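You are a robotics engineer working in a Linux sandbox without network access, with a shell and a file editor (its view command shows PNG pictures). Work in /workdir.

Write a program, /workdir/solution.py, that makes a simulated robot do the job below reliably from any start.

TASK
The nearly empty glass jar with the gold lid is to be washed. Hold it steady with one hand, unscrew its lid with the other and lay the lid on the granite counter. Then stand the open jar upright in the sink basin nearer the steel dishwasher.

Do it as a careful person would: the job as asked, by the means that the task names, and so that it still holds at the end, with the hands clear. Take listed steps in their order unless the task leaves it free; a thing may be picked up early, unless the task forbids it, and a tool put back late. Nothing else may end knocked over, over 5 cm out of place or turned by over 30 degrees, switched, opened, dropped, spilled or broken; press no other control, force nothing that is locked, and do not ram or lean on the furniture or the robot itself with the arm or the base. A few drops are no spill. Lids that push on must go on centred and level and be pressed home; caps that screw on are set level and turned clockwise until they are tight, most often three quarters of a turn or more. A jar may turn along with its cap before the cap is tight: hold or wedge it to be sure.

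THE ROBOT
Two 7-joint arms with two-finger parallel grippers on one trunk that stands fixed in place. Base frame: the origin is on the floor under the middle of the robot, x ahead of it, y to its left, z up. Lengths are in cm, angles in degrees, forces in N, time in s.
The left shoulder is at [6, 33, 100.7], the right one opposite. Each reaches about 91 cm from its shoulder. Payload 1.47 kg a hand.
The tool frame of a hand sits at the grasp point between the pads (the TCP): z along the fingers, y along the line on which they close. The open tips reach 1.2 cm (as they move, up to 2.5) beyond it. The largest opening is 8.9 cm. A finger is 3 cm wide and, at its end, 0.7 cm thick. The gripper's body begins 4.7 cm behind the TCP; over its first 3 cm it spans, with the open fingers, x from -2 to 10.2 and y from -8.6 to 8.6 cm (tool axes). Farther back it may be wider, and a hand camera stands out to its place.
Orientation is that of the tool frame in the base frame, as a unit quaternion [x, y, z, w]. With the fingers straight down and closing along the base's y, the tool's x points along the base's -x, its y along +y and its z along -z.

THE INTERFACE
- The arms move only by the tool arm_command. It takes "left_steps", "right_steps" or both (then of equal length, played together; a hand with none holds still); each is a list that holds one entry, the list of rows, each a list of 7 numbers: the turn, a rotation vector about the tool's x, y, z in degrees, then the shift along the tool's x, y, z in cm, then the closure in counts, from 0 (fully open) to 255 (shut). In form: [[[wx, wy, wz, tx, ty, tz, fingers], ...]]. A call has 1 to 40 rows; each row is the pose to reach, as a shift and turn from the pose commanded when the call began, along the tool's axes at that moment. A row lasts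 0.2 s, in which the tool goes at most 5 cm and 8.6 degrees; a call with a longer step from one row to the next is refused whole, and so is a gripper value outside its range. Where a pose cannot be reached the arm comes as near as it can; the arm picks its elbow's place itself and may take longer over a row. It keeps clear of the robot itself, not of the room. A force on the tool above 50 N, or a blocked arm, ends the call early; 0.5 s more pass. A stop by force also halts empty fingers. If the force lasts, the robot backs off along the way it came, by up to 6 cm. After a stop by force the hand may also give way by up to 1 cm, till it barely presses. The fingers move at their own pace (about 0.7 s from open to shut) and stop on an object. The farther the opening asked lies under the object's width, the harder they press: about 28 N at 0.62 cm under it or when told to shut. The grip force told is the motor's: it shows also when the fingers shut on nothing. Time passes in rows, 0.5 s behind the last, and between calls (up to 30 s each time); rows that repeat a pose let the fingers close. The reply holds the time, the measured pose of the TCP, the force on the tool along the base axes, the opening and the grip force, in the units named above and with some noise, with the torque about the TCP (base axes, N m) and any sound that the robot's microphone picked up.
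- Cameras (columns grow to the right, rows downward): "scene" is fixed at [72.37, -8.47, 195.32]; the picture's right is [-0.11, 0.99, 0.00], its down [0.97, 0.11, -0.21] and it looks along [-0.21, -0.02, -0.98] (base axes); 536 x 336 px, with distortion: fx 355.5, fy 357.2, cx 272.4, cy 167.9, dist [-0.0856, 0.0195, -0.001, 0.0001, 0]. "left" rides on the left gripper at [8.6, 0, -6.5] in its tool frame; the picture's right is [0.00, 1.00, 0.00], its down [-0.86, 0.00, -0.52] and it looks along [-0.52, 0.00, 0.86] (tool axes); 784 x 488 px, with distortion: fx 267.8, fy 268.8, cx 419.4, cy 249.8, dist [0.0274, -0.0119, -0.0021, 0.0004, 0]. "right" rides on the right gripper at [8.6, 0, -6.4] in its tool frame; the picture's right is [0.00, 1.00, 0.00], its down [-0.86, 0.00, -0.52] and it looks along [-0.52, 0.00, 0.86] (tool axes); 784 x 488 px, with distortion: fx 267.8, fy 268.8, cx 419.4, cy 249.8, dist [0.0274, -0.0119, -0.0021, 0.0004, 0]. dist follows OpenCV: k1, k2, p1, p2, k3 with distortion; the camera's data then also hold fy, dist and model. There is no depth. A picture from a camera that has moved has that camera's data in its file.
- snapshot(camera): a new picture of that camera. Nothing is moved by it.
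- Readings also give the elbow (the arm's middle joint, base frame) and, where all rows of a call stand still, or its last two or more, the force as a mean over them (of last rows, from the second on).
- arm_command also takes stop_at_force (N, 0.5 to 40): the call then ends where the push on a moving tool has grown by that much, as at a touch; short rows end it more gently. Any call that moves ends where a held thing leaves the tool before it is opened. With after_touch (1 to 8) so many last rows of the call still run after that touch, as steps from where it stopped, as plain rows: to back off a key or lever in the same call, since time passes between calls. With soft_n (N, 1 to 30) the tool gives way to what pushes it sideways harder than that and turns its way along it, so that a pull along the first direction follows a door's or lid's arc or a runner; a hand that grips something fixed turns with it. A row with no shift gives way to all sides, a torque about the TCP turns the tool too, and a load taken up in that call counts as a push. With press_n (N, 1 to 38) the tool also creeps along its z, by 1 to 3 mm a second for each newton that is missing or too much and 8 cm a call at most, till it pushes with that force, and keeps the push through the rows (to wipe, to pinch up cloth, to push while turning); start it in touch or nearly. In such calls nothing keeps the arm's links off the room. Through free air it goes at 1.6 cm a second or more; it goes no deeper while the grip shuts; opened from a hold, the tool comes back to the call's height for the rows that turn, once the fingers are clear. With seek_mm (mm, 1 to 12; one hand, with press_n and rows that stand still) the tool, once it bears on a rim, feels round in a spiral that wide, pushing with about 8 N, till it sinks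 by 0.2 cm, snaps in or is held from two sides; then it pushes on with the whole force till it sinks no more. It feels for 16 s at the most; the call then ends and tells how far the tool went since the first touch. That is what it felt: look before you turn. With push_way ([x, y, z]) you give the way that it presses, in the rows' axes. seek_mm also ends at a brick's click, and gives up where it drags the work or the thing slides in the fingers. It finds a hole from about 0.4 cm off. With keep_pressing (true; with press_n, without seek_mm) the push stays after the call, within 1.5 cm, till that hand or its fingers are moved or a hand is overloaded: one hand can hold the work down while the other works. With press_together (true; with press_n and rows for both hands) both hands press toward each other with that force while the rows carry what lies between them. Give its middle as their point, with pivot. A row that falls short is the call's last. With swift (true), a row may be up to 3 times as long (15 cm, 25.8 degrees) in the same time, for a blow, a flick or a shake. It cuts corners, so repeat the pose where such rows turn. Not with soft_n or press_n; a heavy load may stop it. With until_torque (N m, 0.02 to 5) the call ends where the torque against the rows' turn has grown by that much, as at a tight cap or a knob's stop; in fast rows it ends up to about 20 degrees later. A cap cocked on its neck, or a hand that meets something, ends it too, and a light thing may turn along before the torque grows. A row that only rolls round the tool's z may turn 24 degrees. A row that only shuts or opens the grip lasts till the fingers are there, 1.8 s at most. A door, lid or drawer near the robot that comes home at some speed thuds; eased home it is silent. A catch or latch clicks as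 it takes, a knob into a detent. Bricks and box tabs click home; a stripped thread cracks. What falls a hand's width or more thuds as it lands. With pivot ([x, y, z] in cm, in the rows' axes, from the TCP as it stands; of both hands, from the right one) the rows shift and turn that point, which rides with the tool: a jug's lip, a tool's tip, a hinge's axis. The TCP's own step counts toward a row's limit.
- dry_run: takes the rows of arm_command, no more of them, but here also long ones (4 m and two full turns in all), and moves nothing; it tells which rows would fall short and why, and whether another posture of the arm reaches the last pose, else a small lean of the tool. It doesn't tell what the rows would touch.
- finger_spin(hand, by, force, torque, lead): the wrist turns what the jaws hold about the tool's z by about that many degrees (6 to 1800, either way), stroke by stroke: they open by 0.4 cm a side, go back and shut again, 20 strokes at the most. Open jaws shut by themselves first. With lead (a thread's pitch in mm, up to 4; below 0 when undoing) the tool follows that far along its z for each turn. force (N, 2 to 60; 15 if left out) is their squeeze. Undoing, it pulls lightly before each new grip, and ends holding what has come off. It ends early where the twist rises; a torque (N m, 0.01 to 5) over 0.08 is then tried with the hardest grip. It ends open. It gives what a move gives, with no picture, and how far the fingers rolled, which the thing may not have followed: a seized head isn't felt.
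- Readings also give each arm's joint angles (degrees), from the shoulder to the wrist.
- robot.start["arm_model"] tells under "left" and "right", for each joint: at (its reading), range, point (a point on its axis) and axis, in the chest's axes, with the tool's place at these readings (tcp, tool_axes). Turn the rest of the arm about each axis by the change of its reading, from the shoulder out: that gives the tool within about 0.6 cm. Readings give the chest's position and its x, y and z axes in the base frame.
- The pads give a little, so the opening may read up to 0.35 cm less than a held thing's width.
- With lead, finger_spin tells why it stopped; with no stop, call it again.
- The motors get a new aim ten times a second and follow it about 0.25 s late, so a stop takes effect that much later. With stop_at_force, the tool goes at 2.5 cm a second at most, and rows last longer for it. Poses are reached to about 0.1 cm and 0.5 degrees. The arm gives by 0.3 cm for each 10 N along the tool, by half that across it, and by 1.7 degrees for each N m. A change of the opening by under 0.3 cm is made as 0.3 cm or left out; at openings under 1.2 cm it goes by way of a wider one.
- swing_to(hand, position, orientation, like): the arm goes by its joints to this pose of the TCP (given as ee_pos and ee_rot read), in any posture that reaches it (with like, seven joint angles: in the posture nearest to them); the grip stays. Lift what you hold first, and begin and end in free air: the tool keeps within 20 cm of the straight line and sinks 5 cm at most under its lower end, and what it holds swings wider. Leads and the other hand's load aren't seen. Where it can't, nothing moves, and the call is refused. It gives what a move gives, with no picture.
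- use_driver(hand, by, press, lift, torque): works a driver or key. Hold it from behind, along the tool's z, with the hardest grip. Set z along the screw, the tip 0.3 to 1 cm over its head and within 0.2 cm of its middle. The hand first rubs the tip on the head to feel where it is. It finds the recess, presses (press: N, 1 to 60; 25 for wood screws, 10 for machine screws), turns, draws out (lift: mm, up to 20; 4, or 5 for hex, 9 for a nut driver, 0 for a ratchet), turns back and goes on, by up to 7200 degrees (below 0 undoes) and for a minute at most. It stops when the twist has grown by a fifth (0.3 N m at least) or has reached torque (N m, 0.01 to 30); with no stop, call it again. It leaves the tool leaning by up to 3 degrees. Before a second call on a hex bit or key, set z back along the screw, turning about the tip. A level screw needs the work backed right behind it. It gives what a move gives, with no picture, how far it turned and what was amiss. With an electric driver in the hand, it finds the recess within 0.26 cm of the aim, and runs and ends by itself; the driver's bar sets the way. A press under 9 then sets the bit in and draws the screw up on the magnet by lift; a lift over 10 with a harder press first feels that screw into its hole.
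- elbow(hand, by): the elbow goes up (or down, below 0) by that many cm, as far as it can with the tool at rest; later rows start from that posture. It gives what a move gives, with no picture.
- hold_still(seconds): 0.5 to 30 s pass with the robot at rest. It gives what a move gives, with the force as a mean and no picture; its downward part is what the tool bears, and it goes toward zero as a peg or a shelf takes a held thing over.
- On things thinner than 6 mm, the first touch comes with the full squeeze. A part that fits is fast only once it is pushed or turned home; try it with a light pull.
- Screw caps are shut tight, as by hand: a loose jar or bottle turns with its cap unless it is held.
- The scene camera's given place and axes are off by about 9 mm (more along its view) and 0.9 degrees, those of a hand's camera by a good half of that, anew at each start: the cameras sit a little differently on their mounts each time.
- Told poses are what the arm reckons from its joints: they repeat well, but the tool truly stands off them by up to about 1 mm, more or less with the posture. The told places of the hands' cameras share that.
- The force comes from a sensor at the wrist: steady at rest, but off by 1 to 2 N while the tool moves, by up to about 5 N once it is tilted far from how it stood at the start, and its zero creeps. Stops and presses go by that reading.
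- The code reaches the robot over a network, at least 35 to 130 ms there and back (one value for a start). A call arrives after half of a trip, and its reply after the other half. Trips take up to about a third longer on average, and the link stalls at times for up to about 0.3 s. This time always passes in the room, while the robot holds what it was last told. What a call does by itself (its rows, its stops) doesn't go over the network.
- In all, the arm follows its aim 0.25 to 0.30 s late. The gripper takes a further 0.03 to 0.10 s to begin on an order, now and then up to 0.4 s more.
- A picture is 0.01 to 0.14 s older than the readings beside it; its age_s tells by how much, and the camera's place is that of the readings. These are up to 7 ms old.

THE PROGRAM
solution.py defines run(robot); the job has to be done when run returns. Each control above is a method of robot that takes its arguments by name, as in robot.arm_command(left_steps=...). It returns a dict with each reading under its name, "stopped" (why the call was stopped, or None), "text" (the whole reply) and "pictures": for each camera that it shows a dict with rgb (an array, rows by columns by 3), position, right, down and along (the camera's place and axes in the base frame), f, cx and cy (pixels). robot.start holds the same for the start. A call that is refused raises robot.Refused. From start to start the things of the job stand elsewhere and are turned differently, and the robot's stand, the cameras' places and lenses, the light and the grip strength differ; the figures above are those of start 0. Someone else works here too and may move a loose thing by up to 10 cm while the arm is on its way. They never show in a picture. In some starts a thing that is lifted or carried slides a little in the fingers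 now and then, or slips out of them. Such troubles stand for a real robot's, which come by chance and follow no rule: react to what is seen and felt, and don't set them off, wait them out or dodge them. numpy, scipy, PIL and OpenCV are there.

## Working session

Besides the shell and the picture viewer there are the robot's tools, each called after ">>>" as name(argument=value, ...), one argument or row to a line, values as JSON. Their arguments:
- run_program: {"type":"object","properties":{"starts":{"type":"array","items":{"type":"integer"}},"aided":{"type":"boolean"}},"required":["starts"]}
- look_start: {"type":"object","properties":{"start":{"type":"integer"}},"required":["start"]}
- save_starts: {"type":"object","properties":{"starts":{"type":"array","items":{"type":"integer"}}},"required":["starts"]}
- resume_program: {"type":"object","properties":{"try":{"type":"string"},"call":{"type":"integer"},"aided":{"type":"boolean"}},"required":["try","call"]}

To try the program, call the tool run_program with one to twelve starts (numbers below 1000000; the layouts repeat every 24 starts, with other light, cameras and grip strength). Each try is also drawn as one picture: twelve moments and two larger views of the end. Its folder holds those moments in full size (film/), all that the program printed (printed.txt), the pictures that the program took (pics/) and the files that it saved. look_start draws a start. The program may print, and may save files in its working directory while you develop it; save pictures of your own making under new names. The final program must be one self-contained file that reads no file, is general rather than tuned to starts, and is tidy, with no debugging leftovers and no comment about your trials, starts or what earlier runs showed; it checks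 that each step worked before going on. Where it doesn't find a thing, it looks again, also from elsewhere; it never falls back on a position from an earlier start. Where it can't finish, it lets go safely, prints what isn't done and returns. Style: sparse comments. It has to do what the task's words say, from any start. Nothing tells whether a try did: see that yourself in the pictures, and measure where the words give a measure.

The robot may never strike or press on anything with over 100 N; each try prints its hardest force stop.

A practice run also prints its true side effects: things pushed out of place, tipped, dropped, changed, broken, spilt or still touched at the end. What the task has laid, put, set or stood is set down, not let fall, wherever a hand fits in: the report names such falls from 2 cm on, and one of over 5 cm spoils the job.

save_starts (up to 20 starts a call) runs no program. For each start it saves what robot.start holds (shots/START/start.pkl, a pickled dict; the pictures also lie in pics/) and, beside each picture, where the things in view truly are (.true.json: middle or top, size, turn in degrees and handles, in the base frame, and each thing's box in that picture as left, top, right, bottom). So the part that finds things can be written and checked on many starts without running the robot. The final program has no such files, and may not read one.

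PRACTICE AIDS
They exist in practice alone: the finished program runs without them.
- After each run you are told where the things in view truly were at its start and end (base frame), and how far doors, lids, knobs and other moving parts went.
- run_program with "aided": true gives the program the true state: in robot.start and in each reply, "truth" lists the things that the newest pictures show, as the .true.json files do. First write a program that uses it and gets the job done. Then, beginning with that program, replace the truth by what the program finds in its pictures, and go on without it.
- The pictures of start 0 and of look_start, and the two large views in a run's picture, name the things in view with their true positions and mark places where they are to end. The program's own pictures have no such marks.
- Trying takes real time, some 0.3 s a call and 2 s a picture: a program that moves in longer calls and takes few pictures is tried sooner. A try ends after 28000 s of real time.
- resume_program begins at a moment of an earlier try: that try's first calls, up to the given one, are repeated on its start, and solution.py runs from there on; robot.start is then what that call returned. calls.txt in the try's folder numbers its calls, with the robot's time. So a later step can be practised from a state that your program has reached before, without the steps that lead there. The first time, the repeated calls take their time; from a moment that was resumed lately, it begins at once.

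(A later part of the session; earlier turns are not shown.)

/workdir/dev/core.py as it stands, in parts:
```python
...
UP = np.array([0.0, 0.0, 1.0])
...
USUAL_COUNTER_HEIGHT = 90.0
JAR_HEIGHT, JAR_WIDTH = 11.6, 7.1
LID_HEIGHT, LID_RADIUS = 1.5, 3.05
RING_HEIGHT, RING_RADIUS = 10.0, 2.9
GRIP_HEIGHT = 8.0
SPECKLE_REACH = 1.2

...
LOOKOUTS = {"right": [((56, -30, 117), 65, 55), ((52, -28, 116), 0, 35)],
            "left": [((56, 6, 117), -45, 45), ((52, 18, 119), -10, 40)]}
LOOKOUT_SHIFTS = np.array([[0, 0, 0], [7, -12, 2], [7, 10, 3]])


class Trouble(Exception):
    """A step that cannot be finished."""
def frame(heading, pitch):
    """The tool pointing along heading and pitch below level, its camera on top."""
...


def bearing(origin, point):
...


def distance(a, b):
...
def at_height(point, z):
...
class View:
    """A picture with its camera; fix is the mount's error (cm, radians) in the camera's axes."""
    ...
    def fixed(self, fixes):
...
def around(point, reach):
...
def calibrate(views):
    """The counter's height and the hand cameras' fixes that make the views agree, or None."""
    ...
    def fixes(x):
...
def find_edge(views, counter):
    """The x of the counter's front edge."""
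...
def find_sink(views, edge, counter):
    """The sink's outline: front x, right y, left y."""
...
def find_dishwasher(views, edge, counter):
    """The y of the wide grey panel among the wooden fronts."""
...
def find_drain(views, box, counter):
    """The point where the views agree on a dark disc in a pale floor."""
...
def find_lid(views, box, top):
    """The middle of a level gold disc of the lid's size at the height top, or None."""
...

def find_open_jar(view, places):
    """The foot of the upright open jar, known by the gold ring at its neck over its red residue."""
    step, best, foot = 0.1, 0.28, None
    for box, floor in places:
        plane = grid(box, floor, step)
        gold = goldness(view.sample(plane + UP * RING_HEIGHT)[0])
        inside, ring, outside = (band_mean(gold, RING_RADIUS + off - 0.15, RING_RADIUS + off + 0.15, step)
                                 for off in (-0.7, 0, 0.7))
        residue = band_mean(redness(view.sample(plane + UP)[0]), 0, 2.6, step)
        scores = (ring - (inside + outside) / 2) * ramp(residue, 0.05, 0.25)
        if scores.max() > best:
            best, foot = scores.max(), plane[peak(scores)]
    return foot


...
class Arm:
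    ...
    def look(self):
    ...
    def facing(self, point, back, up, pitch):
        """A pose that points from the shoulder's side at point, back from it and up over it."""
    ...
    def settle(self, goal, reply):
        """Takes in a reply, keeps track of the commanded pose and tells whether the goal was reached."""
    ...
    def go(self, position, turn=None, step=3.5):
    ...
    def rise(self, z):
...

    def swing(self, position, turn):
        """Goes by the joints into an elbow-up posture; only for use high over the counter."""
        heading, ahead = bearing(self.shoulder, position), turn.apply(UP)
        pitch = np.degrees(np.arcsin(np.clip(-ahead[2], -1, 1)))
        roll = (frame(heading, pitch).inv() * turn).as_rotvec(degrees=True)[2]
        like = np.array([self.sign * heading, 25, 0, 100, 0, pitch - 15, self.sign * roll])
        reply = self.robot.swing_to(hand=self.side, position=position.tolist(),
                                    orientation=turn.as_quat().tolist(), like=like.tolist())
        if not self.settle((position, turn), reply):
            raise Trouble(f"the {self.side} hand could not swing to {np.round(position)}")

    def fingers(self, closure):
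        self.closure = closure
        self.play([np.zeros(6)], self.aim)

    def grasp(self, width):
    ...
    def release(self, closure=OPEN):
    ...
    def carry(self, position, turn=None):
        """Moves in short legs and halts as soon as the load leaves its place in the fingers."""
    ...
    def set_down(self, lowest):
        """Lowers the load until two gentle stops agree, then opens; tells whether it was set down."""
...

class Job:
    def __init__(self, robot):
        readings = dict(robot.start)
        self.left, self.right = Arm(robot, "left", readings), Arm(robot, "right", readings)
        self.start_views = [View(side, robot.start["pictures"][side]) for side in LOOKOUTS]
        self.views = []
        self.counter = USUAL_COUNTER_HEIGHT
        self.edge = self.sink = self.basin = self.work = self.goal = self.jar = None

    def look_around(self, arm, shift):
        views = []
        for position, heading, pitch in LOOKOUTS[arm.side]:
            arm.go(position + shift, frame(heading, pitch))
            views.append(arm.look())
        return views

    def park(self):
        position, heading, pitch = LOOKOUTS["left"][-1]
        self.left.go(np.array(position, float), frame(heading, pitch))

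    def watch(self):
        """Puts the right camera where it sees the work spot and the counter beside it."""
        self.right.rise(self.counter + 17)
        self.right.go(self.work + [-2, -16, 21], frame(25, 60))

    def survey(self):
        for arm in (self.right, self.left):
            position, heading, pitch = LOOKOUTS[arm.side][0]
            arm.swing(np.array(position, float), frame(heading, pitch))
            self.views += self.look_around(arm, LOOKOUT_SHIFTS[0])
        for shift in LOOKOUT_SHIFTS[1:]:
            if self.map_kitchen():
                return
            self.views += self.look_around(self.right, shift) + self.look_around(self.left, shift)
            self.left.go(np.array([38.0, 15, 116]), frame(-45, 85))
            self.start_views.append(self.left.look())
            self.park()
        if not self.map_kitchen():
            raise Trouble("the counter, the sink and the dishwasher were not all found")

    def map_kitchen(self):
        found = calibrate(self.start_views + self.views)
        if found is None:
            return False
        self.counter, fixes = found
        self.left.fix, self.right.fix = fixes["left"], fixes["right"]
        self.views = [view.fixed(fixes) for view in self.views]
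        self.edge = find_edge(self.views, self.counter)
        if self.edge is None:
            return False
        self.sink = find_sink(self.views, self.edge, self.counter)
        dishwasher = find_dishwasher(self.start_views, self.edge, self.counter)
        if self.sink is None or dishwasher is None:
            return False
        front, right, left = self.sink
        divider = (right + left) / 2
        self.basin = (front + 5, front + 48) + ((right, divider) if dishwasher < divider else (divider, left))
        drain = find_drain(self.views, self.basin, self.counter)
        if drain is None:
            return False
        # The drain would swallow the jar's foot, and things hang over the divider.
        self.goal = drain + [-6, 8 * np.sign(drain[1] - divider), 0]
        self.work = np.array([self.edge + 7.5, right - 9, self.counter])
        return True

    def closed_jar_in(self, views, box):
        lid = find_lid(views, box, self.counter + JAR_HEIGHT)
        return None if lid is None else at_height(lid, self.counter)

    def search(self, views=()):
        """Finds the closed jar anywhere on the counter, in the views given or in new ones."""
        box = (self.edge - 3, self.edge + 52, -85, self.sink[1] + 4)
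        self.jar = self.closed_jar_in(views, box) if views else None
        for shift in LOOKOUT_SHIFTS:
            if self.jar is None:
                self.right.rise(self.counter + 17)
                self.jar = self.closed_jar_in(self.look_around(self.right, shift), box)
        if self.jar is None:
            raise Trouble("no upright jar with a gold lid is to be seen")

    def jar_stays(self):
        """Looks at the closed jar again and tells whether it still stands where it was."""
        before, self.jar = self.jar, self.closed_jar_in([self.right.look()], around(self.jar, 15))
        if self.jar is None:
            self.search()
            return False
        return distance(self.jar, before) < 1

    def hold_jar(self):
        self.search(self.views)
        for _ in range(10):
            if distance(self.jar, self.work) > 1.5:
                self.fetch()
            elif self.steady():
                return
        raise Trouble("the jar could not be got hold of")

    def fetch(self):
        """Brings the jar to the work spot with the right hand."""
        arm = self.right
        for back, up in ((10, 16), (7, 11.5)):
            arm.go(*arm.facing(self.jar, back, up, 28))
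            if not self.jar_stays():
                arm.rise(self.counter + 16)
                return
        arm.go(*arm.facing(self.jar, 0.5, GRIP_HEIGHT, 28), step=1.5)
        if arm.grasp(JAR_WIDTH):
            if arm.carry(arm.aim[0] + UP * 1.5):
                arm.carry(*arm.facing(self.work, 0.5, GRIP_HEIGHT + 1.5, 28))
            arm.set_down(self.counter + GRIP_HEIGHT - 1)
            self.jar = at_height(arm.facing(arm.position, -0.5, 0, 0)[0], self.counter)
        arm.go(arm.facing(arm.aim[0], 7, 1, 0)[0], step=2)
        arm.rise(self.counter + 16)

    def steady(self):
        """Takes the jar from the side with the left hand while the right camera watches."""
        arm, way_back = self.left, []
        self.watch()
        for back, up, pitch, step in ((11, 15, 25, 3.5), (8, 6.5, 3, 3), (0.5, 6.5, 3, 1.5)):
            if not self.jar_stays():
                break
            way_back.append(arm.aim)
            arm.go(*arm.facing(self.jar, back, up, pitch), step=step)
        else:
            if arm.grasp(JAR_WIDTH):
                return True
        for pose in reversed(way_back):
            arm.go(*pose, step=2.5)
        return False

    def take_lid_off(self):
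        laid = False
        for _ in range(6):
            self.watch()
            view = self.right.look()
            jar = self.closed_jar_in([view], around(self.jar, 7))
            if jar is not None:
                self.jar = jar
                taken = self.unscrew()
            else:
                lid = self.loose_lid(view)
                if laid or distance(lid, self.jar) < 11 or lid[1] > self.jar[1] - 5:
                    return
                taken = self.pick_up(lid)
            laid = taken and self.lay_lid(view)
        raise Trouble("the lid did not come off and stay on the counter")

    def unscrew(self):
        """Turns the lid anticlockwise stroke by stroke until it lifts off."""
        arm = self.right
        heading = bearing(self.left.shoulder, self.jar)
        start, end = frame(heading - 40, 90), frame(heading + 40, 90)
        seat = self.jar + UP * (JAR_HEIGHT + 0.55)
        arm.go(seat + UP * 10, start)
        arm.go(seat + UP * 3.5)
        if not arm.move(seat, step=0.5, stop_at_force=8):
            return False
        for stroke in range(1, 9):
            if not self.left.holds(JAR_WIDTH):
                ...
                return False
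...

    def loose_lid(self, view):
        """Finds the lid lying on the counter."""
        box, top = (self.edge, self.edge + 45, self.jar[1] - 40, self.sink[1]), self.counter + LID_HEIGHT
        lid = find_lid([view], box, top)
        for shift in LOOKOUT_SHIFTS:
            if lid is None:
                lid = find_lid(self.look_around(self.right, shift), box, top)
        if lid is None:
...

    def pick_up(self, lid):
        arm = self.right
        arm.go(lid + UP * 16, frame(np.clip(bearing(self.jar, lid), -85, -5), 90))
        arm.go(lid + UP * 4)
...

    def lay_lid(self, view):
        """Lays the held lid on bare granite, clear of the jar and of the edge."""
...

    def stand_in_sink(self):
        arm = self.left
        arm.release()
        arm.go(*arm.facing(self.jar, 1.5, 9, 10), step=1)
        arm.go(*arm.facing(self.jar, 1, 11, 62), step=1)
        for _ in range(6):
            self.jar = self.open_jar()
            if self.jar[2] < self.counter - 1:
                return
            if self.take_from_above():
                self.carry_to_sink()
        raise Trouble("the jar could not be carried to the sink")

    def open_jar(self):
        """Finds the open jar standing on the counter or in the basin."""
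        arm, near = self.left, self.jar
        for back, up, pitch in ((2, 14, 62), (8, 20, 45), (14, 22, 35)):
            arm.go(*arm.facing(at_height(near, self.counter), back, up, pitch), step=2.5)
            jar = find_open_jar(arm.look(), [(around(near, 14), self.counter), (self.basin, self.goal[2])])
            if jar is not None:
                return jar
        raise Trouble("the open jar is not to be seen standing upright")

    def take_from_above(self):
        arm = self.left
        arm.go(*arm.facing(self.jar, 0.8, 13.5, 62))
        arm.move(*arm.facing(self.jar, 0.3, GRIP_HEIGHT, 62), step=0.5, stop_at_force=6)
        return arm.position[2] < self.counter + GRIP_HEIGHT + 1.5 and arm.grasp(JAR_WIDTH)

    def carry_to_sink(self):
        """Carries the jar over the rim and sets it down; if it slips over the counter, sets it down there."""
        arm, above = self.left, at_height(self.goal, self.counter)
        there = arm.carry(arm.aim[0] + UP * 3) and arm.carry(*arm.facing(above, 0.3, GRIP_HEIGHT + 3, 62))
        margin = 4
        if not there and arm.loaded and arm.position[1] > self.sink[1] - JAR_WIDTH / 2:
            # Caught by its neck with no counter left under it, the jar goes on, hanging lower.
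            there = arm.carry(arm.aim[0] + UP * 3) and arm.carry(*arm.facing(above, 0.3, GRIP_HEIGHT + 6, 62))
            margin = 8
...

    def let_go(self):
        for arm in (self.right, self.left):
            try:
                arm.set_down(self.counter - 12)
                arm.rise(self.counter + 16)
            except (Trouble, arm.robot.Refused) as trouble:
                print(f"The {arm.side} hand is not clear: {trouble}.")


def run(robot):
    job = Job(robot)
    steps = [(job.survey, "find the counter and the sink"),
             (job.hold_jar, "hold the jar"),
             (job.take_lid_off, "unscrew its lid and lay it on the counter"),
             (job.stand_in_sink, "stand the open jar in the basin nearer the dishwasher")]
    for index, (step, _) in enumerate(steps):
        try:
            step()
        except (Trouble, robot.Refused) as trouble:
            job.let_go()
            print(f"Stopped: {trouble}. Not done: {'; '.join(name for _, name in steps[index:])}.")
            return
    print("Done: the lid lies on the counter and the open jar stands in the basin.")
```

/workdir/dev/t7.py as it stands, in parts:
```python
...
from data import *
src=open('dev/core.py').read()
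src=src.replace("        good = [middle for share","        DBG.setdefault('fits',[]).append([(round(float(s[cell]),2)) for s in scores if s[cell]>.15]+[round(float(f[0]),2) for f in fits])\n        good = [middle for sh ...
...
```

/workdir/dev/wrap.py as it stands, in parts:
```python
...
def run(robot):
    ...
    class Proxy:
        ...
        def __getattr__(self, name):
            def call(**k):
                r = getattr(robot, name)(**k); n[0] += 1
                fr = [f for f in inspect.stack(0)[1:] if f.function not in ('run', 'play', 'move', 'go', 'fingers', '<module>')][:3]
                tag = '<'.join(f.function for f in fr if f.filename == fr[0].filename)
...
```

```bash
cd /workdir; grep " r [0-9]" runs/016_start37/trace.txt | grep -v "grasp\|release" | sed 's/, /,/g; s/ F \[[^]]*\]//; s/ j\[[^]]*\] l\[[^]]*\]//' | cut -c1-120; for s in 3 4 7 8 9 10 11; do echo start $s; python3 - <<E
import re
o=[]
for l in open('runs/013_start$s/trace.txt'):
    t=l.split()
    if t[0] in('C1','carry','watch','above','L0','Lin') or l.startswith(' l'):
        q=re.findall(r'\[([^\]]*)\] \[[^\]]*\]$',l.strip())[0];o.append(t[0]+str([round(float(x)) for x in q.split(',')]).replace(' ',''))
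print(' '.join(o))
E
done
```

```text
1 swing<survey r 2.8 [56.0,-30.0,117.0] 8.88  q [19,-5,-29,97,32,79,-79]
2 look_around<survey r 3.8 [56.0,-30.0,117.0] 8.88  q [19,-5,-29,97,32,79,-79]
4 look_around<survey r 6.6 [52.0,-27.9,116.0] 8.88  q [-12,-38,18,144,13,18,-2]
11 fetch<hold_jar r 16.9 [52.4,-36.3,107.3] 8.88  q [-1,-29,1,160,15,-13,-12]
13 fetch<hold_jar r 18.4 [55.5,-36.4,102.9] 8.88  q [7,-16,-7,158,10,-25,-9]
15 fetch<hold_jar r 20.4 [62.0,-36.9,99.3] 8.88  q [9,3,-13,147,-1,-31,1]
17 carry<fetch<hold_jar r 23.0 [62.0,-36.9,100.9] 6.95  q [9,0,-13,146,1,-28,-1]
18 carry<fetch<hold_jar r 24.5 [60.6,-32.8,100.9] 6.93  q [11,-2,-11,149,1,-29,-1]
19 carry<fetch<hold_jar r 25.9 [59.3,-28.7,100.9] 6.93  q [13,-4,-8,151,2,-29,-2]
20 carry<fetch<hold_jar r 27.4 [57.9,-24.6,100.9] 6.93  q [15,-6,-5,153,2,-29,-2]
21 set_down<fetch<hold_jar r 30.0 [58.0,-24.6,99.4] 6.93 TOUCH q [15,-3,-6,154,1,-32,-1]
22 set_down<fetch<hold_jar r 31.3 [58.0,-24.6,99.4] 6.93 TOUCH q [15,-3,-6,154,1,-33,-1]
24 fetch<hold_jar r 34.0 [51.0,-25.7,100.4] 8.88  q [14,-19,-3,167,5,-30,-4]
25 rise<fetch<hold_jar r 35.2 [51.1,-25.7,107.4] 8.88  q [10,-32,1,162,8,-12,-6]
26 rise<watch<steady r 36.2 [51.0,-25.7,108.4] 8.88  q [10,-33,2,161,8,-10,-6]
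27 watch<steady<hold_jar r 38.2 [56.5,-40.5,112.3] 8.88  q [28,-16,-38,114,9,54,-40]
35 watch<take_lid_off r 48.4 [56.5,-40.5,112.3] 8.88  q [28,-16,-38,114,9,54,-40]
37 unscrew<take_lid_off r 52.4 [58.3,-24.8,113.5] 8.88  q [22,14,-16,73,4,94,94]
38 unscrew<take_lid_off r 53.6 [58.3,-24.8,107.0] 8.88  q [23,11,-16,87,3,83,94]
39 unscrew<take_lid_off r 55.9 [58.3,-24.8,103.5] 8.88  q [23,10,-16,93,3,77,94]
41 unscrew<take_lid_off r 60.8 [58.2,-24.8,103.6] 6.09  q [17,10,-9,93,2,77,16]
43 unscrew<take_lid_off r 64.7 [58.2,-24.8,103.6] 7.48  q [21,10,-14,94,3,77,95]
45 unscrew<take_lid_off r 69.3 [58.2,-24.8,103.7] 6.01  q [16,10,-8,93,1,77,16]
47 unscrew<take_lid_off r 73.2 [58.2,-24.8,103.7] 7.52  q [26,10,-19,94,3,77,94]
49 unscrew<take_lid_off r 77.8 [58.2,-24.8,103.8] 6.05  q [20,10,-12,94,2,77,15]
51 unscrew<take_lid_off r 81.7 [58.3,-24.8,103.7] 7.52  q [24,10,-17,93,3,77,94]
53 unscrew<take_lid_off r 86.2 [58.3,-24.8,103.8] 6.05  q [18,10,-10,93,2,77,15]
54 unscrew<take_lid_off r 89.4 [58.3,-24.8,106.8] 6.05  q [18,10,-10,88,2,82,16]
55 carry<lay_lid<take_lid_off r 90.9 [60.3,-29.5,106.8] 6.05  q [14,14,-12,84,3,83,10]
56 carry<lay_lid<take_lid_off r 92.4 [62.2,-34.1,106.8] 6.05  q [10,18,-14,78,4,85,4]
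57 carry<lay_lid<take_lid_off r 93.8 [64.2,-38.8,106.7] 6.05  q [5,24,-15,70,6,87,-1]
58 carry<lay_lid<take_lid_off r 95.3 [64.2,-38.8,101.0] 6.05  q [8,23,-18,81,7,78,-2]
59 carry<lay_lid<take_lid_off r 96.7 [64.2,-38.8,95.3] 6.05  q [8,24,-17,89,8,69,-2]
60 set_down<lay_lid<take_lid_off r 99.3 [64.2,-38.8,93.7] 6.05 TOUCH q [8,25,-17,90,8,66,-2]
61 set_down<lay_lid<take_lid_off r 100.6 [64.2,-38.8,93.7] 6.05 TOUCH q [8,25,-17,90,8,66,-2]
63 rise<watch<take_lid_off r 103.5 [64.1,-38.8,108.3] 8.88  q [6,25,-17,66,7,90,-2]
64 watch<take_lid_off r 105.6 [56.4,-40.5,112.3] 8.88  q [5,-13,-19,114,17,55,-46]
start 3
C1[-19,-13,9,145,-29,-16,26] carry[-27,-5,39,151,-8,-29,8] watch[68,-36,-59,115,-25,56,-10] L0[42,-19,3,126,2,23,-1] Lin[45,46,0,103,0,-56,0] above[52,23,-53,68,18,98,88] watch[41,-21,-42,117,0,51,-28] l[45,36,0,109,0,-46,0] l[45,32,0,74,0,46,0] l[45,35,0,75,0,42,0]
start 4
C1[-5,-17,5,149,-27,-16,25] carry[-19,-5,31,151,-6,-29,6] watch[62,-30,-57,115,-17,54,-16] L0[42,-19,2,126,3,23,-2] Lin[45,46,0,104,0,-57,0] above[48,22,-48,67,16,98,89] watch[39,-20,-41,116,1,52,-29] l[45,36,1,108,0,-44,0] l[44,32,1,73,0,47,0] l[44,34,1,74,0,44,0]
start 7
C1[6,-31,-2,160,-27,-12,22] carry[-11,-2,30,148,-2,-29,2] watch[59,-26,-50,117,-14,52,-13] L0[41,-26,1,132,1,24,-1] Lin[42,41,0,113,0,-61,0] above[46,25,-41,61,16,99,92] watch[35,-18,-32,118,2,50,-24] l[42,32,0,118,0,-50,0] l[42,24,0,86,0,42,0] l[42,27,1,87,0,39,0]
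start 8
C1[-22,-13,10,145,-27,-17,25] carry[-25,-2,43,148,-3,-28,4] watch[72,-35,-58,117,-28,55,-3] L0[42,-26,0,132,0,24,0] Lin[41,42,1,112,0,-61,0] above[54,28,-54,62,22,100,89] watch[46,-21,-41,117,-3,50,-20] l[42,32,1,118,0,-50,-1] l[43,24,-1,87,0,41,0] l[43,26,0,88,0,38,0]
start 9
C1[-10,-10,15,142,-25,-16,24] carry[-24,-5,36,151,-7,-29,8] watch[65,-33,-58,115,-21,55,-13] L0[43,-19,2,126,2,23,-1] Lin[45,46,0,104,0,-56,0] above[50,22,-51,68,17,97,89] watch[38,-19,-40,116,1,52,-29] l[45,36,0,109,0,-46,0] l[45,32,0,74,0,46,0] l[45,34,0,76,0,42,0]
start 10
C1[-16,-8,17,140,-24,-16,23] carry[-23,-2,41,148,-4,-29,4] watch[69,-32,-56,117,-24,54,-6] L0[41,-26,1,131,0,25,0] Lin[41,41,1,113,0,-61,-1] above[51,27,-50,62,21,100,90] watch[43,-20,-38,118,-2,50,-21] l[41,32,1,118,0,-50,-1] l[44,24,-2,86,1,42,-1] l[43,26,-2,88,1,38,-1]
start 11
C1[5,16,0,105,-76,-8,71] carry[-96,9,112,126,-156,5,147] watch[-100,42,120,115,-37,59,3] L0[42,-26,0,131,0,24,0] Lin[42,42,0,112,0,-61,0] above[-123,-33,115,60,30,103,85] watch[-124,25,132,118,-12,51,-14] l[42,32,0,118,0,-50,0] l[42,24,0,86,0,42,0] l[42,27,0,87,0,38,0]
```

```bash
cd /workdir; python3 - <<'E'
s=open('dev/core.py').read()
a=s.index("    def swing(self, position, turn):");b=s.index("    def fingers(self, closure):")
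s=s[:a]+'''    def travel(self, position, turn):
        """Swings, high over the counter, into an elbow-up posture from which straight moves run freely."""
        if self.aim[0][2] < position[2] - 3:
            back = max(distance(self.aim[0], self.shoulder) - 60, 0)
            self.go(at_height(self.facing(self.aim[0], back, 0, 0)[0], position[2]))
        heading = bearing(self.shoulder, position)
        pitch = np.degrees(np.arcsin(np.clip(-turn.apply(UP)[2], -1, 1)))
        roll = (frame(heading, pitch).inv() * turn).as_rotvec(degrees=True)[2]
        like = np.array([self.sign * heading, 25, 0, 100, 0, pitch - 15, self.sign * roll])
        try:
            self.settle((position, turn), self.robot.swing_to(hand=self.side, position=position.tolist(),
                                                              orientation=turn.as_quat().tolist(), like=like.tolist()))
        except self.robot.Refused:
            self.go(position, turn)
        if np.linalg.norm(self.position - position) > 2:
            raise Trouble(f"the {self.side} hand could not swing to {np.round(position)}")

    def line_up(self, point, pitch):
        self.travel(*self.facing(point, distance(point, self.shoulder) - 52, SWING_HEIGHT, pitch))

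'''+s[b:]
s=s.replace("GRIP_HEIGHT = 8.0\n","GRIP_HEIGHT, CLEAR_HEIGHT, SWING_HEIGHT = 8.0, 16.0, 26.0\nSTEEP_REACH = 79.5\n")
s=s.replace('''def find_open_jar(view, places):''','''def find_open_jar(views, places):''').replace("    for box, floor in places:\n","    for view, (box, floor) in itertools.product(views, places):\n")
a=s.index("class Job:")
s=s[:a]+'''class Job:
    def __init__(self, robot):
        readings = dict(robot.start)
        self.left, self.right = Arm(robot, "left", readings), Arm(robot, "right", readings)
        self.front_views = [View(side, robot.start["pictures"][side]) for side in LOOKOUTS]
        self.views = []
        self.counter = USUAL_COUNTER_HEIGHT
        self.edge = self.sink = self.worktop = self.basin = self.work = self.goal = self.jar = None
        self.opened = False

    def look_around(self, arm, shift):
        arm.rise(self.counter + CLEAR_HEIGHT)
        views = []
        for position, heading, pitch in LOOKOUTS[arm.side]:
            arm.travel(position + shift, frame(heading, pitch))
            views.append(arm.look())
        return views

    def park(self):
        position, heading, pitch = LOOKOUTS["left"][-1]
        self.left.travel(position + LOOKOUT_SHIFTS[0], frame(heading, pitch))

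    def watch(self):
        """Puts the right camera where it sees the work spot and the counter beside it."""
        position, turn = self.work + [-2, -16, 21], frame(25, 60)
        if np.linalg.norm(self.right.aim[0] - position) > 0.5:
            self.right.rise(self.counter + CLEAR_HEIGHT)
            self.right.travel(at_height(position, self.counter + SWING_HEIGHT), turn)
            self.right.go(position, turn)

    def survey(self):
        for shift in LOOKOUT_SHIFTS:
            if self.views:
                self.left.travel(FRONTS_LOOKOUT + shift * [0, 1, 1], frame(180, 90))
                self.front_views.append(self.left.look())
            self.views += self.look_around(self.right, shift) + self.look_around(self.left, shift)
            if self.map_kitchen():
                self.jar = self.jar_in(self.views, self.worktop)
                return
        raise Trouble("the counter, the sink and the dishwasher were not all found")

    def map_kitchen(self):
        found = calibrate([view.fixed(NO_FIXES) for view in self.front_views + self.views])
        if found is None:
            return False
        self.counter, fixes = found
        self.left.fix, self.right.fix = fixes["left"], fixes["right"]
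        self.views = [view.fixed(fixes) for view in self.views]
        self.edge = find_edge(self.views, self.counter)
        if self.edge is None:
            return False
        self.sink = find_sink(self.views, self.edge, self.counter)
        dishwasher = find_dishwasher(self.front_views, self.edge, self.counter)
        if self.sink is None or dishwasher is None:
            return False
        front, right, left = self.sink
        divider = (right + left) / 2
        self.basin = (front + 5, front + 48) + ((right, divider) if dishwasher < divider else (divider, left))
        drain = find_drain(self.views, self.basin, self.counter)
        if drain is None:
            return False
        # The drain would swallow the jar's foot, and things hang over the divider.
        self.goal = drain + [-6, 8 * np.sign(drain[1] - divider), 0]
        self.worktop = (self.edge - 3, self.edge + 52, right - 75, right + 4)
        self.work = np.array([self.edge + 7.5, right - 9, self.counter])
        return True

    def jar_in(self, views, box):
        """The foot of the upright jar on the counter, known by its lid or, once open, by its neck."""
        if self.opened:
            return find_open_jar(views, [(box, self.counter)])
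        lid = find_lid(views, box, self.counter + JAR_HEIGHT)
        return None if lid is None else at_height(lid, self.counter)

    def search(self):
        for shift in LOOKOUT_SHIFTS:
            jar = self.jar_in(self.look_around(self.right, shift), self.worktop)
            if jar is not None:
                return jar
        raise Trouble("the jar is not to be seen standing upright")

    def jar_stays(self):
        """Looks at the jar again and tells whether it still stands where it was."""
        before, jar = self.jar, self.jar_in([self.right.look()], around(self.jar, 15))
        self.jar = self.search() if jar is None else jar
        return jar is not None and distance(jar, before) < 1

    def hold_jar(self):
        if self.jar is None:
            self.jar = self.search()
        for _ in range(10):
            if distance(self.jar, self.work) > 1.5:
                self.fetch()
            elif self.steady():
                return
        raise Trouble("the jar could not be got hold of")

    def fetch(self):
        """Brings the jar to the work spot with the right hand."""
        arm = self.right
        arm.line_up(self.jar, 28)
        for back, up in ((10, CLEAR_HEIGHT), (7, 11.5)):
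            arm.go(*arm.facing(self.jar, back, up, 28))
            if not self.jar_stays():
                arm.rise(self.counter + CLEAR_HEIGHT)
                return
        arm.go(*arm.facing(self.jar, 0.5, GRIP_HEIGHT, 28), step=1.5)
        if arm.grasp(JAR_WIDTH):
            if arm.carry(arm.aim[0] + UP * 1.5):
                arm.carry(*arm.facing(self.work, 0.5, GRIP_HEIGHT + 1.5, 28))
            arm.set_down(self.counter + GRIP_HEIGHT - 1)
            self.jar = at_height(arm.facing(arm.position, -0.5, 0, 0)[0], self.counter)
        arm.go(arm.facing(arm.aim[0], 7, 1, 0)[0], step=2)
        arm.rise(self.counter + CLEAR_HEIGHT)

    def steady(self):
        """Takes the jar from the side with the left hand while the right camera watches."""
        arm, way_back = self.left, []
        self.watch()
        arm.line_up(self.jar, 25)
        for back, up, pitch, step in ((11, CLEAR_HEIGHT, 25, 3.5), (8, 6.5, 3, 3), (0.5, 6.5, 3, 1.5)):
            if not self.jar_stays():
                break
            way_back.append(arm.aim)
            arm.go(*arm.facing(self.jar, back, up, pitch), step=step)
        else:
            if arm.grasp(JAR_WIDTH):
                return True
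        for pose in reversed(way_back):
            arm.go(*pose, step=2.5)
        self.park()
        return False

    def take_lid_off(self):
        laid = False
        for _ in range(6):
            self.watch()
            view = self.right.look()
            jar = self.jar_in([view], around(self.jar, 7))
            if jar is not None:
                self.jar = jar
                taken = self.unscrew()
            else:
                lid = self.loose_lid(view)
                if laid or distance(lid, self.jar) < 11 or lid[1] > self.jar[1] - 5:
                    self.opened = True
                    return
                taken = self.pick_up(lid)
            laid = taken and self.lay_lid(view)
        raise Trouble("the lid did not come off and stay on the counter")

'''+s[s.index("    def unscrew(self):"):]
s=s.replace('''        box, top = (self.edge, self.edge + 45, self.jar[1] - 40, self.sink[1]), self.counter + LID_HEIGHT
        lid = find_lid([view], box, top)
''','''        top = self.counter + LID_HEIGHT
        lid = find_lid([view], self.worktop, top)
''').replace("lid = find_lid(self.look_around(self.right, shift), box, top)","lid = find_lid(self.look_around(self.right, shift), self.worktop, top)")
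s=s.replace("arm.go(lid + UP * 16, frame","arm.go(lid + UP * CLEAR_HEIGHT, frame")
a=s.index("    def stand_in_sink(self):");b=s.index("    def take_from_above(self):")
s=s[:a]+'''    def stand_in_sink(self):
        arm = self.left
        if arm.loaded:
            arm.release()
            arm.go(*arm.facing(self.jar, 1.5, 9, 10), step=1)
            arm.go(*arm.facing(self.jar, 1, 11, 62), step=1)
        else:
            arm.line_up(at_height(self.jar, self.counter), 62)
        for _ in range(8):
            self.jar = self.open_jar()
            if self.jar[2] < self.counter - 1:
                return
            if distance(self.jar, arm.shoulder) > STEEP_REACH:
                self.park()
                self.fetch()
                self.watch()
                arm.line_up(self.jar, 62)
            elif self.take_from_above():
                self.carry_to_sink()
        raise Trouble("the jar could not be carried to the sink")

    def open_jar(self):
        """Finds the open jar standing on the counter or in the basin."""
        arm, near = self.left, at_height(self.jar, self.counter)
        beyond = max(distance(near, arm.shoulder) - STEEP_REACH + 1, 0)
        for back, up, pitch in ((2, 14, 62), (8, 20, 50), (14, 24, 40)):
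            arm.go(*arm.facing(near, back + beyond, up, pitch), step=2.5)
            jar = find_open_jar([arm.look()], [(around(near, 14), self.counter), (self.basin, self.goal[2])])
            if jar is not None:
                return jar
        self.park()
        jar = self.search()
        self.watch()
        arm.line_up(jar, 62)
        return jar

'''+s[b:]
a=s.index("    def let_go(self):")
s=s[:a]+'''    def let_go(self):
        """Sets down whatever is held and lifts both hands clear."""
        for arm in (self.right, self.left):
            try:
                arm.set_down(self.counter - 12)
                arm.rise(self.counter + CLEAR_HEIGHT)
            except (Trouble, arm.robot.Refused) as trouble:
                print(f"The {arm.side} hand is not clear: {trouble}.")


def run(robot):
    job = Job(robot)
    for _ in range(3):
        try:
            if job.work is None:
                job.survey()
            if not job.opened:
                job.hold_jar()
                job.take_lid_off()
            job.stand_in_sink()
        except (Trouble, robot.Refused) as trouble:
            print(f"Letting go: {trouble}.")
            job.let_go()
        else:
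            print("Done: the lid lies on the counter and the open jar stands in the basin.")
            return
    if not job.opened:
        print("Not done: unscrewing the lid and laying it on the counter.")
    print("Not done: standing the open jar in the basin nearer the dishwasher.")
'''
s=s.replace("LOOKOUT_SHIFTS = np.array([[0, 0, 0], [7, -12, 2], [7, 10, 3]])\n","LOOKOUT_SHIFTS = np.array([[0, 0, 0], [7, -12, 2], [7, 10, 3]], float)\nFRONTS_LOOKOUT = np.array([36.0, 10.0, 118.0])\nNO_FIXES = {\"left\": np.zeros(6), \"right\": np.zeros(6)}\n")
open('dev/core.py','w').write(s)
s=open('dev/wrap.py').read()
s=s.replace("                r = getattr(robot, name)(**k); n[0] += 1\n","                try: r = getattr(robot, name)(**k); n[0] += 1\n                except robot.Refused as e: print('REFUSED', name, e, file=out, flush=True); raise\n")
open('dev/wrap.py','w').write(s)
E
cat dev/core.py dev/wrap.py > solution.py; python3 -c "import solution"
```

```text
(no output)
```

>>> run_program(
  starts=[36,37,38,40,41,42,43,44],
  aided=true,
)

```text
start 36: the program ran to its end; ended at 144 s after 92 calls; force stops 0; side effects: none; picture: runs/017_start36/film.png
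truly, at the start (base frame, cm): apple butter jar middle [72.4, -42.8, 97.1], turned -134.0 degrees; disposer sink top [81.7, 12.5, 74.5], turned 0.0 degrees
truly, at the end (base frame, cm): apple butter jar middle [75.8, 4.5, 80.1], turned -90.0 degrees; disposer sink top [81.7, 12.5, 74.5], turned 0.0 degrees; lid middle [63.7, -33.7, 92.2], turned -153.0 degrees; yellow rag middle [72.4, 32.4, 91.5], its own corners [[64.3, 29.6, 88.4], [79.8, 29.4, 88.1], [80.4, 35.3, 89.6], [64.8, 35.6, 89.4]], 47% lying open; loofah scrubber middle [84.0, 32.6, 93.8]; squeezed lemon half middle [104.7, -6.8, 94.3], turned -50.0 degrees; faucet spout middle [102.4, 31.5, 100.8], turned to 33.0 degrees (shut -45.0, open 45.0); paper towel roll middle [110.3, -19.2, 106.7], turned 0.0 degrees
truly, parts that move: faucet spout turns from -45 (shut) to 45 (open) degrees: 33 at the start, 33 to 33 on the way, 33 at the end; disposer plate turns from 0 (shut) to 360 (open) degrees: 0 at the start, 0 to 0 on the way, 0 at the end
Done: the lid lies on the counter and the open jar stands in the basin.

start 37: the program ran to its end; ended at 149 s after 91 calls; force stops 0; side effects: none; picture: runs/017_start37/film.png
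truly, at the start (base frame, cm): apple butter jar middle [62.3, -36.9, 97.1], turned -80.0 degrees; disposer sink top [81.7, 7.5, 74.5], turned 0.0 degrees; lid middle [62.3, -36.9, 102.4], turned -80.0 degrees
truly, at the end (base frame, cm): apple butter jar middle [75.8, -0.6, 80.1], turned -45.0 degrees; disposer sink top [81.7, 7.5, 74.5], turned 0.0 degrees; lid middle [64.2, -38.7, 92.2], turned -108.0 degrees; yellow rag middle [72.4, 27.4, 91.5], its own corners [[64.3, 24.6, 88.4], [79.8, 24.4, 88.1], [80.4, 30.3, 89.6], [64.8, 30.6, 89.4]], 47% lying open; loofah scrubber middle [84.0, 27.6, 93.8]; squeezed lemon half middle [104.7, -11.8, 94.3], turned -50.0 degrees; hand soap pump middle [108.7, -3.9, 110.7], slid to -0.0 (shut 0.0, open 1.3); hand soap bottle middle [109.0, -4.5, 100.4], turned -62.0 degrees; faucet spout middle [102.4, 26.5, 100.8], turned to 33.0 degrees (shut -45.0, open 45.0); faucet lever middle [103.3, 27.5, 106.3], turned to -0.0 degrees (shut 0.0, open 28.0)
truly, parts that move: hand soap pump slides from 0 (shut) to 13 (open) mm: -0 at the start, -0 to -0 on the way, -0 at the end; faucet spout turns from -45 (shut) to 45 (open) degrees: 33 at the start, 33 to 33 on the way, 33 at the end; disposer plate turns from 0 (shut) to 360 (open) degrees: 0 at the start, 0 to 0 on the way, 0 at the end; faucet lever turns from 0 (shut) to 28 (open) degrees: -0 at the start, -0 to -0 on the way, -0 at the end
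Done: the lid lies on the counter and the open jar stands in the basin.

start 38: the program ran to its end; ended at 141 s after 89 calls; force stops 0; side effects: none; picture: runs/017_start38/film.png
truly, at the start (base frame, cm): apple butter jar middle [74.3, -25.0, 97.1], turned -44.0 degrees; disposer sink top [81.7, 7.5, 74.5], turned 0.0 degrees
truly, at the end (base frame, cm): apple butter jar middle [75.6, -0.6, 80.1], turned -21.0 degrees; disposer sink top [81.7, 7.5, 74.5], turned 0.0 degrees; lid middle [63.9, -38.0, 92.2], turned -83.0 degrees; yellow rag middle [72.4, 27.4, 91.5], its own corners [[64.3, 24.6, 88.4], [79.8, 24.4, 88.1], [80.4, 30.3, 89.6], [64.8, 30.6, 89.4]], 47% lying open; loofah scrubber middle [84.0, 27.6, 93.8]; squeezed lemon half middle [104.7, -11.8, 94.3], turned -50.0 degrees; hand soap pump middle [108.7, -3.9, 110.7], slid to -0.0 (shut 0.0, open 1.3); hand soap bottle middle [109.0, -4.5, 100.4], turned -62.0 degrees; faucet spout middle [102.4, 26.5, 100.8], turned to 33.0 degrees (shut -45.0, open 45.0); faucet lever middle [103.3, 27.5, 106.3], turned to -0.0 degrees (shut 0.0, open 28.0); dish foam bottle middle [118.2, 0.3, 102.7], turned -50.0 degrees; disposer plate middle [81.7, 7.5, 61.5], turned to 0.0 degrees (shut 0.0, open 360.0)
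truly, parts that move: hand soap pump slides from 0 (shut) to 13 (open) mm: -0 at the start, -0 to -0 on the way, -0 at the end; disposer plate turns from 0 (shut) to 360 (open) degrees: 0 at the start, 0 to 0 on the way, 0 at the end; faucet spout turns from -45 (shut) to 45 (open) degrees: 33 at the start, 33 to 33 on the way, 33 at the end; faucet lever turns from 0 (shut) to 28 (open) degrees: -0 at the start, -0 to -0 on the way, -0 at the end
Done: the lid lies on the counter and the open jar stands in the basin.

start 40: the program ran to its end; ended at 144 s after 90 calls; force stops 0; side effects: none; picture: runs/017_start40/film.png
truly, at the start (base frame, cm): apple butter jar middle [71.7, -30.6, 97.1], turned 113.0 degrees; disposer sink top [81.7, 7.5, 74.5], turned 0.0 degrees
truly, at the end (base frame, cm): apple butter jar middle [75.9, -0.5, 80.1], turned 140.0 degrees; disposer sink top [81.7, 7.5, 74.5], turned 0.0 degrees; lid middle [63.8, -38.7, 92.2], turned 79.0 degrees; yellow rag middle [72.4, 27.4, 91.5], its own corners [[64.3, 24.6, 88.4], [79.8, 24.4, 88.1], [80.4, 30.3, 89.6], [64.8, 30.6, 89.4]], 47% lying open; loofah scrubber middle [84.0, 27.6, 93.8]; squeezed lemon half middle [104.7, -11.8, 94.3], turned -50.0 degrees; hand soap pump middle [108.7, -3.9, 110.7], slid to -0.0 (shut 0.0, open 1.3); hand soap bottle middle [109.0, -4.5, 100.4], turned -62.0 degrees; faucet spout middle [102.4, 26.5, 100.8], turned to 33.0 degrees (shut -45.0, open 45.0)
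truly, parts that move: hand soap pump slides from 0 (shut) to 13 (open) mm: -0 at the start, -0 to -0 on the way, -0 at the end; faucet spout turns from -45 (shut) to 45 (open) degrees: 33 at the start, 33 to 33 on the way, 33 at the end; disposer plate turns from 0 (shut) to 360 (open) degrees: 0 at the start, 0 to 0 on the way, 0 at the end
Done: the lid lies on the counter and the open jar stands in the basin.

start 41: the program ran to its end; ended at 163 s after 111 calls; force stops 0; side effects: apple butter jar tipped; picture: runs/017_start41/film.png
truly, at the start (base frame, cm): apple butter jar middle [85.4, -24.4, 97.1], turned -41.0 degrees; disposer sink top [81.7, 7.5, 74.5], turned 0.0 degrees
truly, at the end (base frame, cm): apple butter jar middle [69.6, -22.0, 95.1], turned -124.0 degrees; disposer sink top [81.7, 7.5, 74.5], turned 0.0 degrees; lid middle [63.6, -38.9, 92.2], turned -78.0 degrees
truly, parts that move: hand soap pump slides from 0 (shut) to 13 (open) mm: -0 at the start, -0 to -0 on the way, -0 at the end; spray bottle trigger turns from 0 (shut) to 20 (open) degrees: -0 at the start, -0 to -0 on the way, -0 at the end; dish foam pump slides from 0 (shut) to 11 (open) mm: -0 at the start, -0 to -0 on the way, -0 at the end
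Letting go: the jar is not to be seen standing upright.
Letting go: the left hand could not get to [ 62. -16. 105.].
Letting go: the left hand could not get to [ 52.  -6. 117.].
Not done: standing the open jar in the basin nearer the dishwasher.

start 42: the program ran to its end; ended at 323 s after 234 calls; force stops 0; side effects: none; picture: runs/017_start42/film.png
truly, at the start (base frame, cm): apple butter jar middle [68.8, -27.0, 97.1], turned 50.0 degrees; disposer sink top [81.7, 12.5, 74.5], turned 0.0 degrees; lid middle [68.8, -27.0, 102.4], turned 50.0 degrees
truly, at the end (base frame, cm): apple butter jar middle [58.5, -19.5, 97.1], turned 59.0 degrees; disposer sink top [81.7, 12.5, 74.5], turned 0.0 degrees; lid middle [64.4, -33.7, 92.2], turned 21.0 degrees; yellow rag middle [72.4, 32.4, 91.5], its own corners [[64.3, 29.6, 88.4], [79.8, 29.4, 88.1], [80.4, 35.3, 89.6], [64.8, 35.6, 89.4]], 47% lying open; loofah scrubber middle [84.0, 32.6, 93.8]
Letting go: the right hand could not get to [ 64. -34. 117.].
Letting go: the jar could not be got hold of.
Letting go: the jar could not be got hold of.
Not done: unscrewing the lid and laying it on the counter.
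Not done: standing the open jar in the basin nearer the dishwasher.

start 43: the program ran to its end; ended at 165 s after 101 calls; force stops 0; side effects: none; picture: runs/017_start43/film.png
truly, at the start (base frame, cm): apple butter jar middle [87.8, -25.2, 97.1], turned 20.0 degrees; disposer sink top [81.7, 17.5, 74.5], turned 0.0 degrees
truly, at the end (base frame, cm): apple butter jar middle [75.8, 9.4, 80.1], turned 56.0 degrees; disposer sink top [81.7, 17.5, 74.5], turned 0.0 degrees; lid middle [63.6, -28.7, 92.2], turned -3.0 degrees; yellow rag middle [72.4, 37.4, 91.5], its own corners [[64.3, 34.6, 88.4], [79.8, 34.4, 88.1], [80.4, 40.3, 89.6], [64.8, 40.6, 89.4]], 47% lying open; loofah scrubber middle [84.0, 37.6, 93.8]; squeezed lemon half middle [104.7, -1.8, 94.3], turned -50.0 degrees; hand soap bottle middle [109.0, 5.5, 100.4], turned -62.0 degrees; faucet spout middle [102.4, 36.5, 100.8], turned to 33.0 degrees (shut -45.0, open 45.0); faucet lever middle [103.3, 37.5, 106.3], turned to -0.0 degrees (shut 0.0, open 28.0); paper towel roll middle [110.3, -14.2, 106.7], turned 0.0 degrees
truly, parts that move: hand soap pump slides from 0 (shut) to 13 (open) mm: -0 at the start, -0 to -0 on the way, -0 at the end; faucet spout turns from -45 (shut) to 45 (open) degrees: 33 at the start, 33 to 33 on the way, 33 at the end; disposer plate turns from 0 (shut) to 360 (open) degrees: 0 at the start, 0 to 0 on the way, 0 at the end; faucet lever turns from 0 (shut) to 28 (open) degrees: -0 at the start, -0 to -0 on the way, -0 at the end
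Done: the lid lies on the counter and the open jar stands in the basin.

start 44: the program ran to its end; ended at 147 s after 92 calls; force stops 0; side effects: none; picture: runs/017_start44/film.png
truly, at the start (base frame, cm): apple butter jar middle [84.3, -25.9, 97.1], turned -38.0 degrees; disposer sink top [81.7, 17.5, 74.5], turned 0.0 degrees
truly, at the end (base frame, cm): apple butter jar middle [75.5, 9.4, 80.1], turned -2.0 degrees; disposer sink top [81.7, 17.5, 74.5], turned 0.0 degrees; lid middle [63.4, -28.7, 92.2], turned -66.0 degrees; yellow rag middle [72.4, 37.4, 91.5], its own corners [[64.3, 34.6, 88.4], [79.8, 34.4, 88.1], [80.4, 40.3, 89.6], [64.8, 40.6, 89.4]], 47% lying open; loofah scrubber middle [84.0, 37.6, 93.8]; squeezed lemon half middle [104.7, -1.8, 94.3], turned -50.0 degrees; hand soap pump middle [108.7, 6.1, 110.7], slid to -0.0 (shut 0.0, open 1.3); hand soap bottle middle [109.0, 5.5, 100.4], turned -62.0 degrees; faucet spout middle [102.4, 36.5, 100.8], turned to 33.0 degrees (shut -45.0, open 45.0); faucet lever middle [103.3, 37.5, 106.3], turned to -0.0 degrees (shut 0.0, open 28.0); paper towel roll middle [110.3, -14.2, 106.7], turned 0.0 degrees
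truly, parts that move: hand soap pump slides from 0 (shut) to 13 (open) mm: -0 at the start, -0 to -0 on the way, -0 at the end; faucet spout turns from -45 (shut) to 45 (open) degrees: 33 at the start, 33 to 33 on the way, 33 at the end; disposer plate turns from 0 (shut) to 360 (open) degrees: 0 at the start, 0 to 0 on the way, 0 at the end; faucet lever turns from 0 (shut) to 28 (open) degrees: -0 at the start, -0 to -0 on the way, -0 at the end
Done: the lid lies on the counter and the open jar stands in the basin.
```

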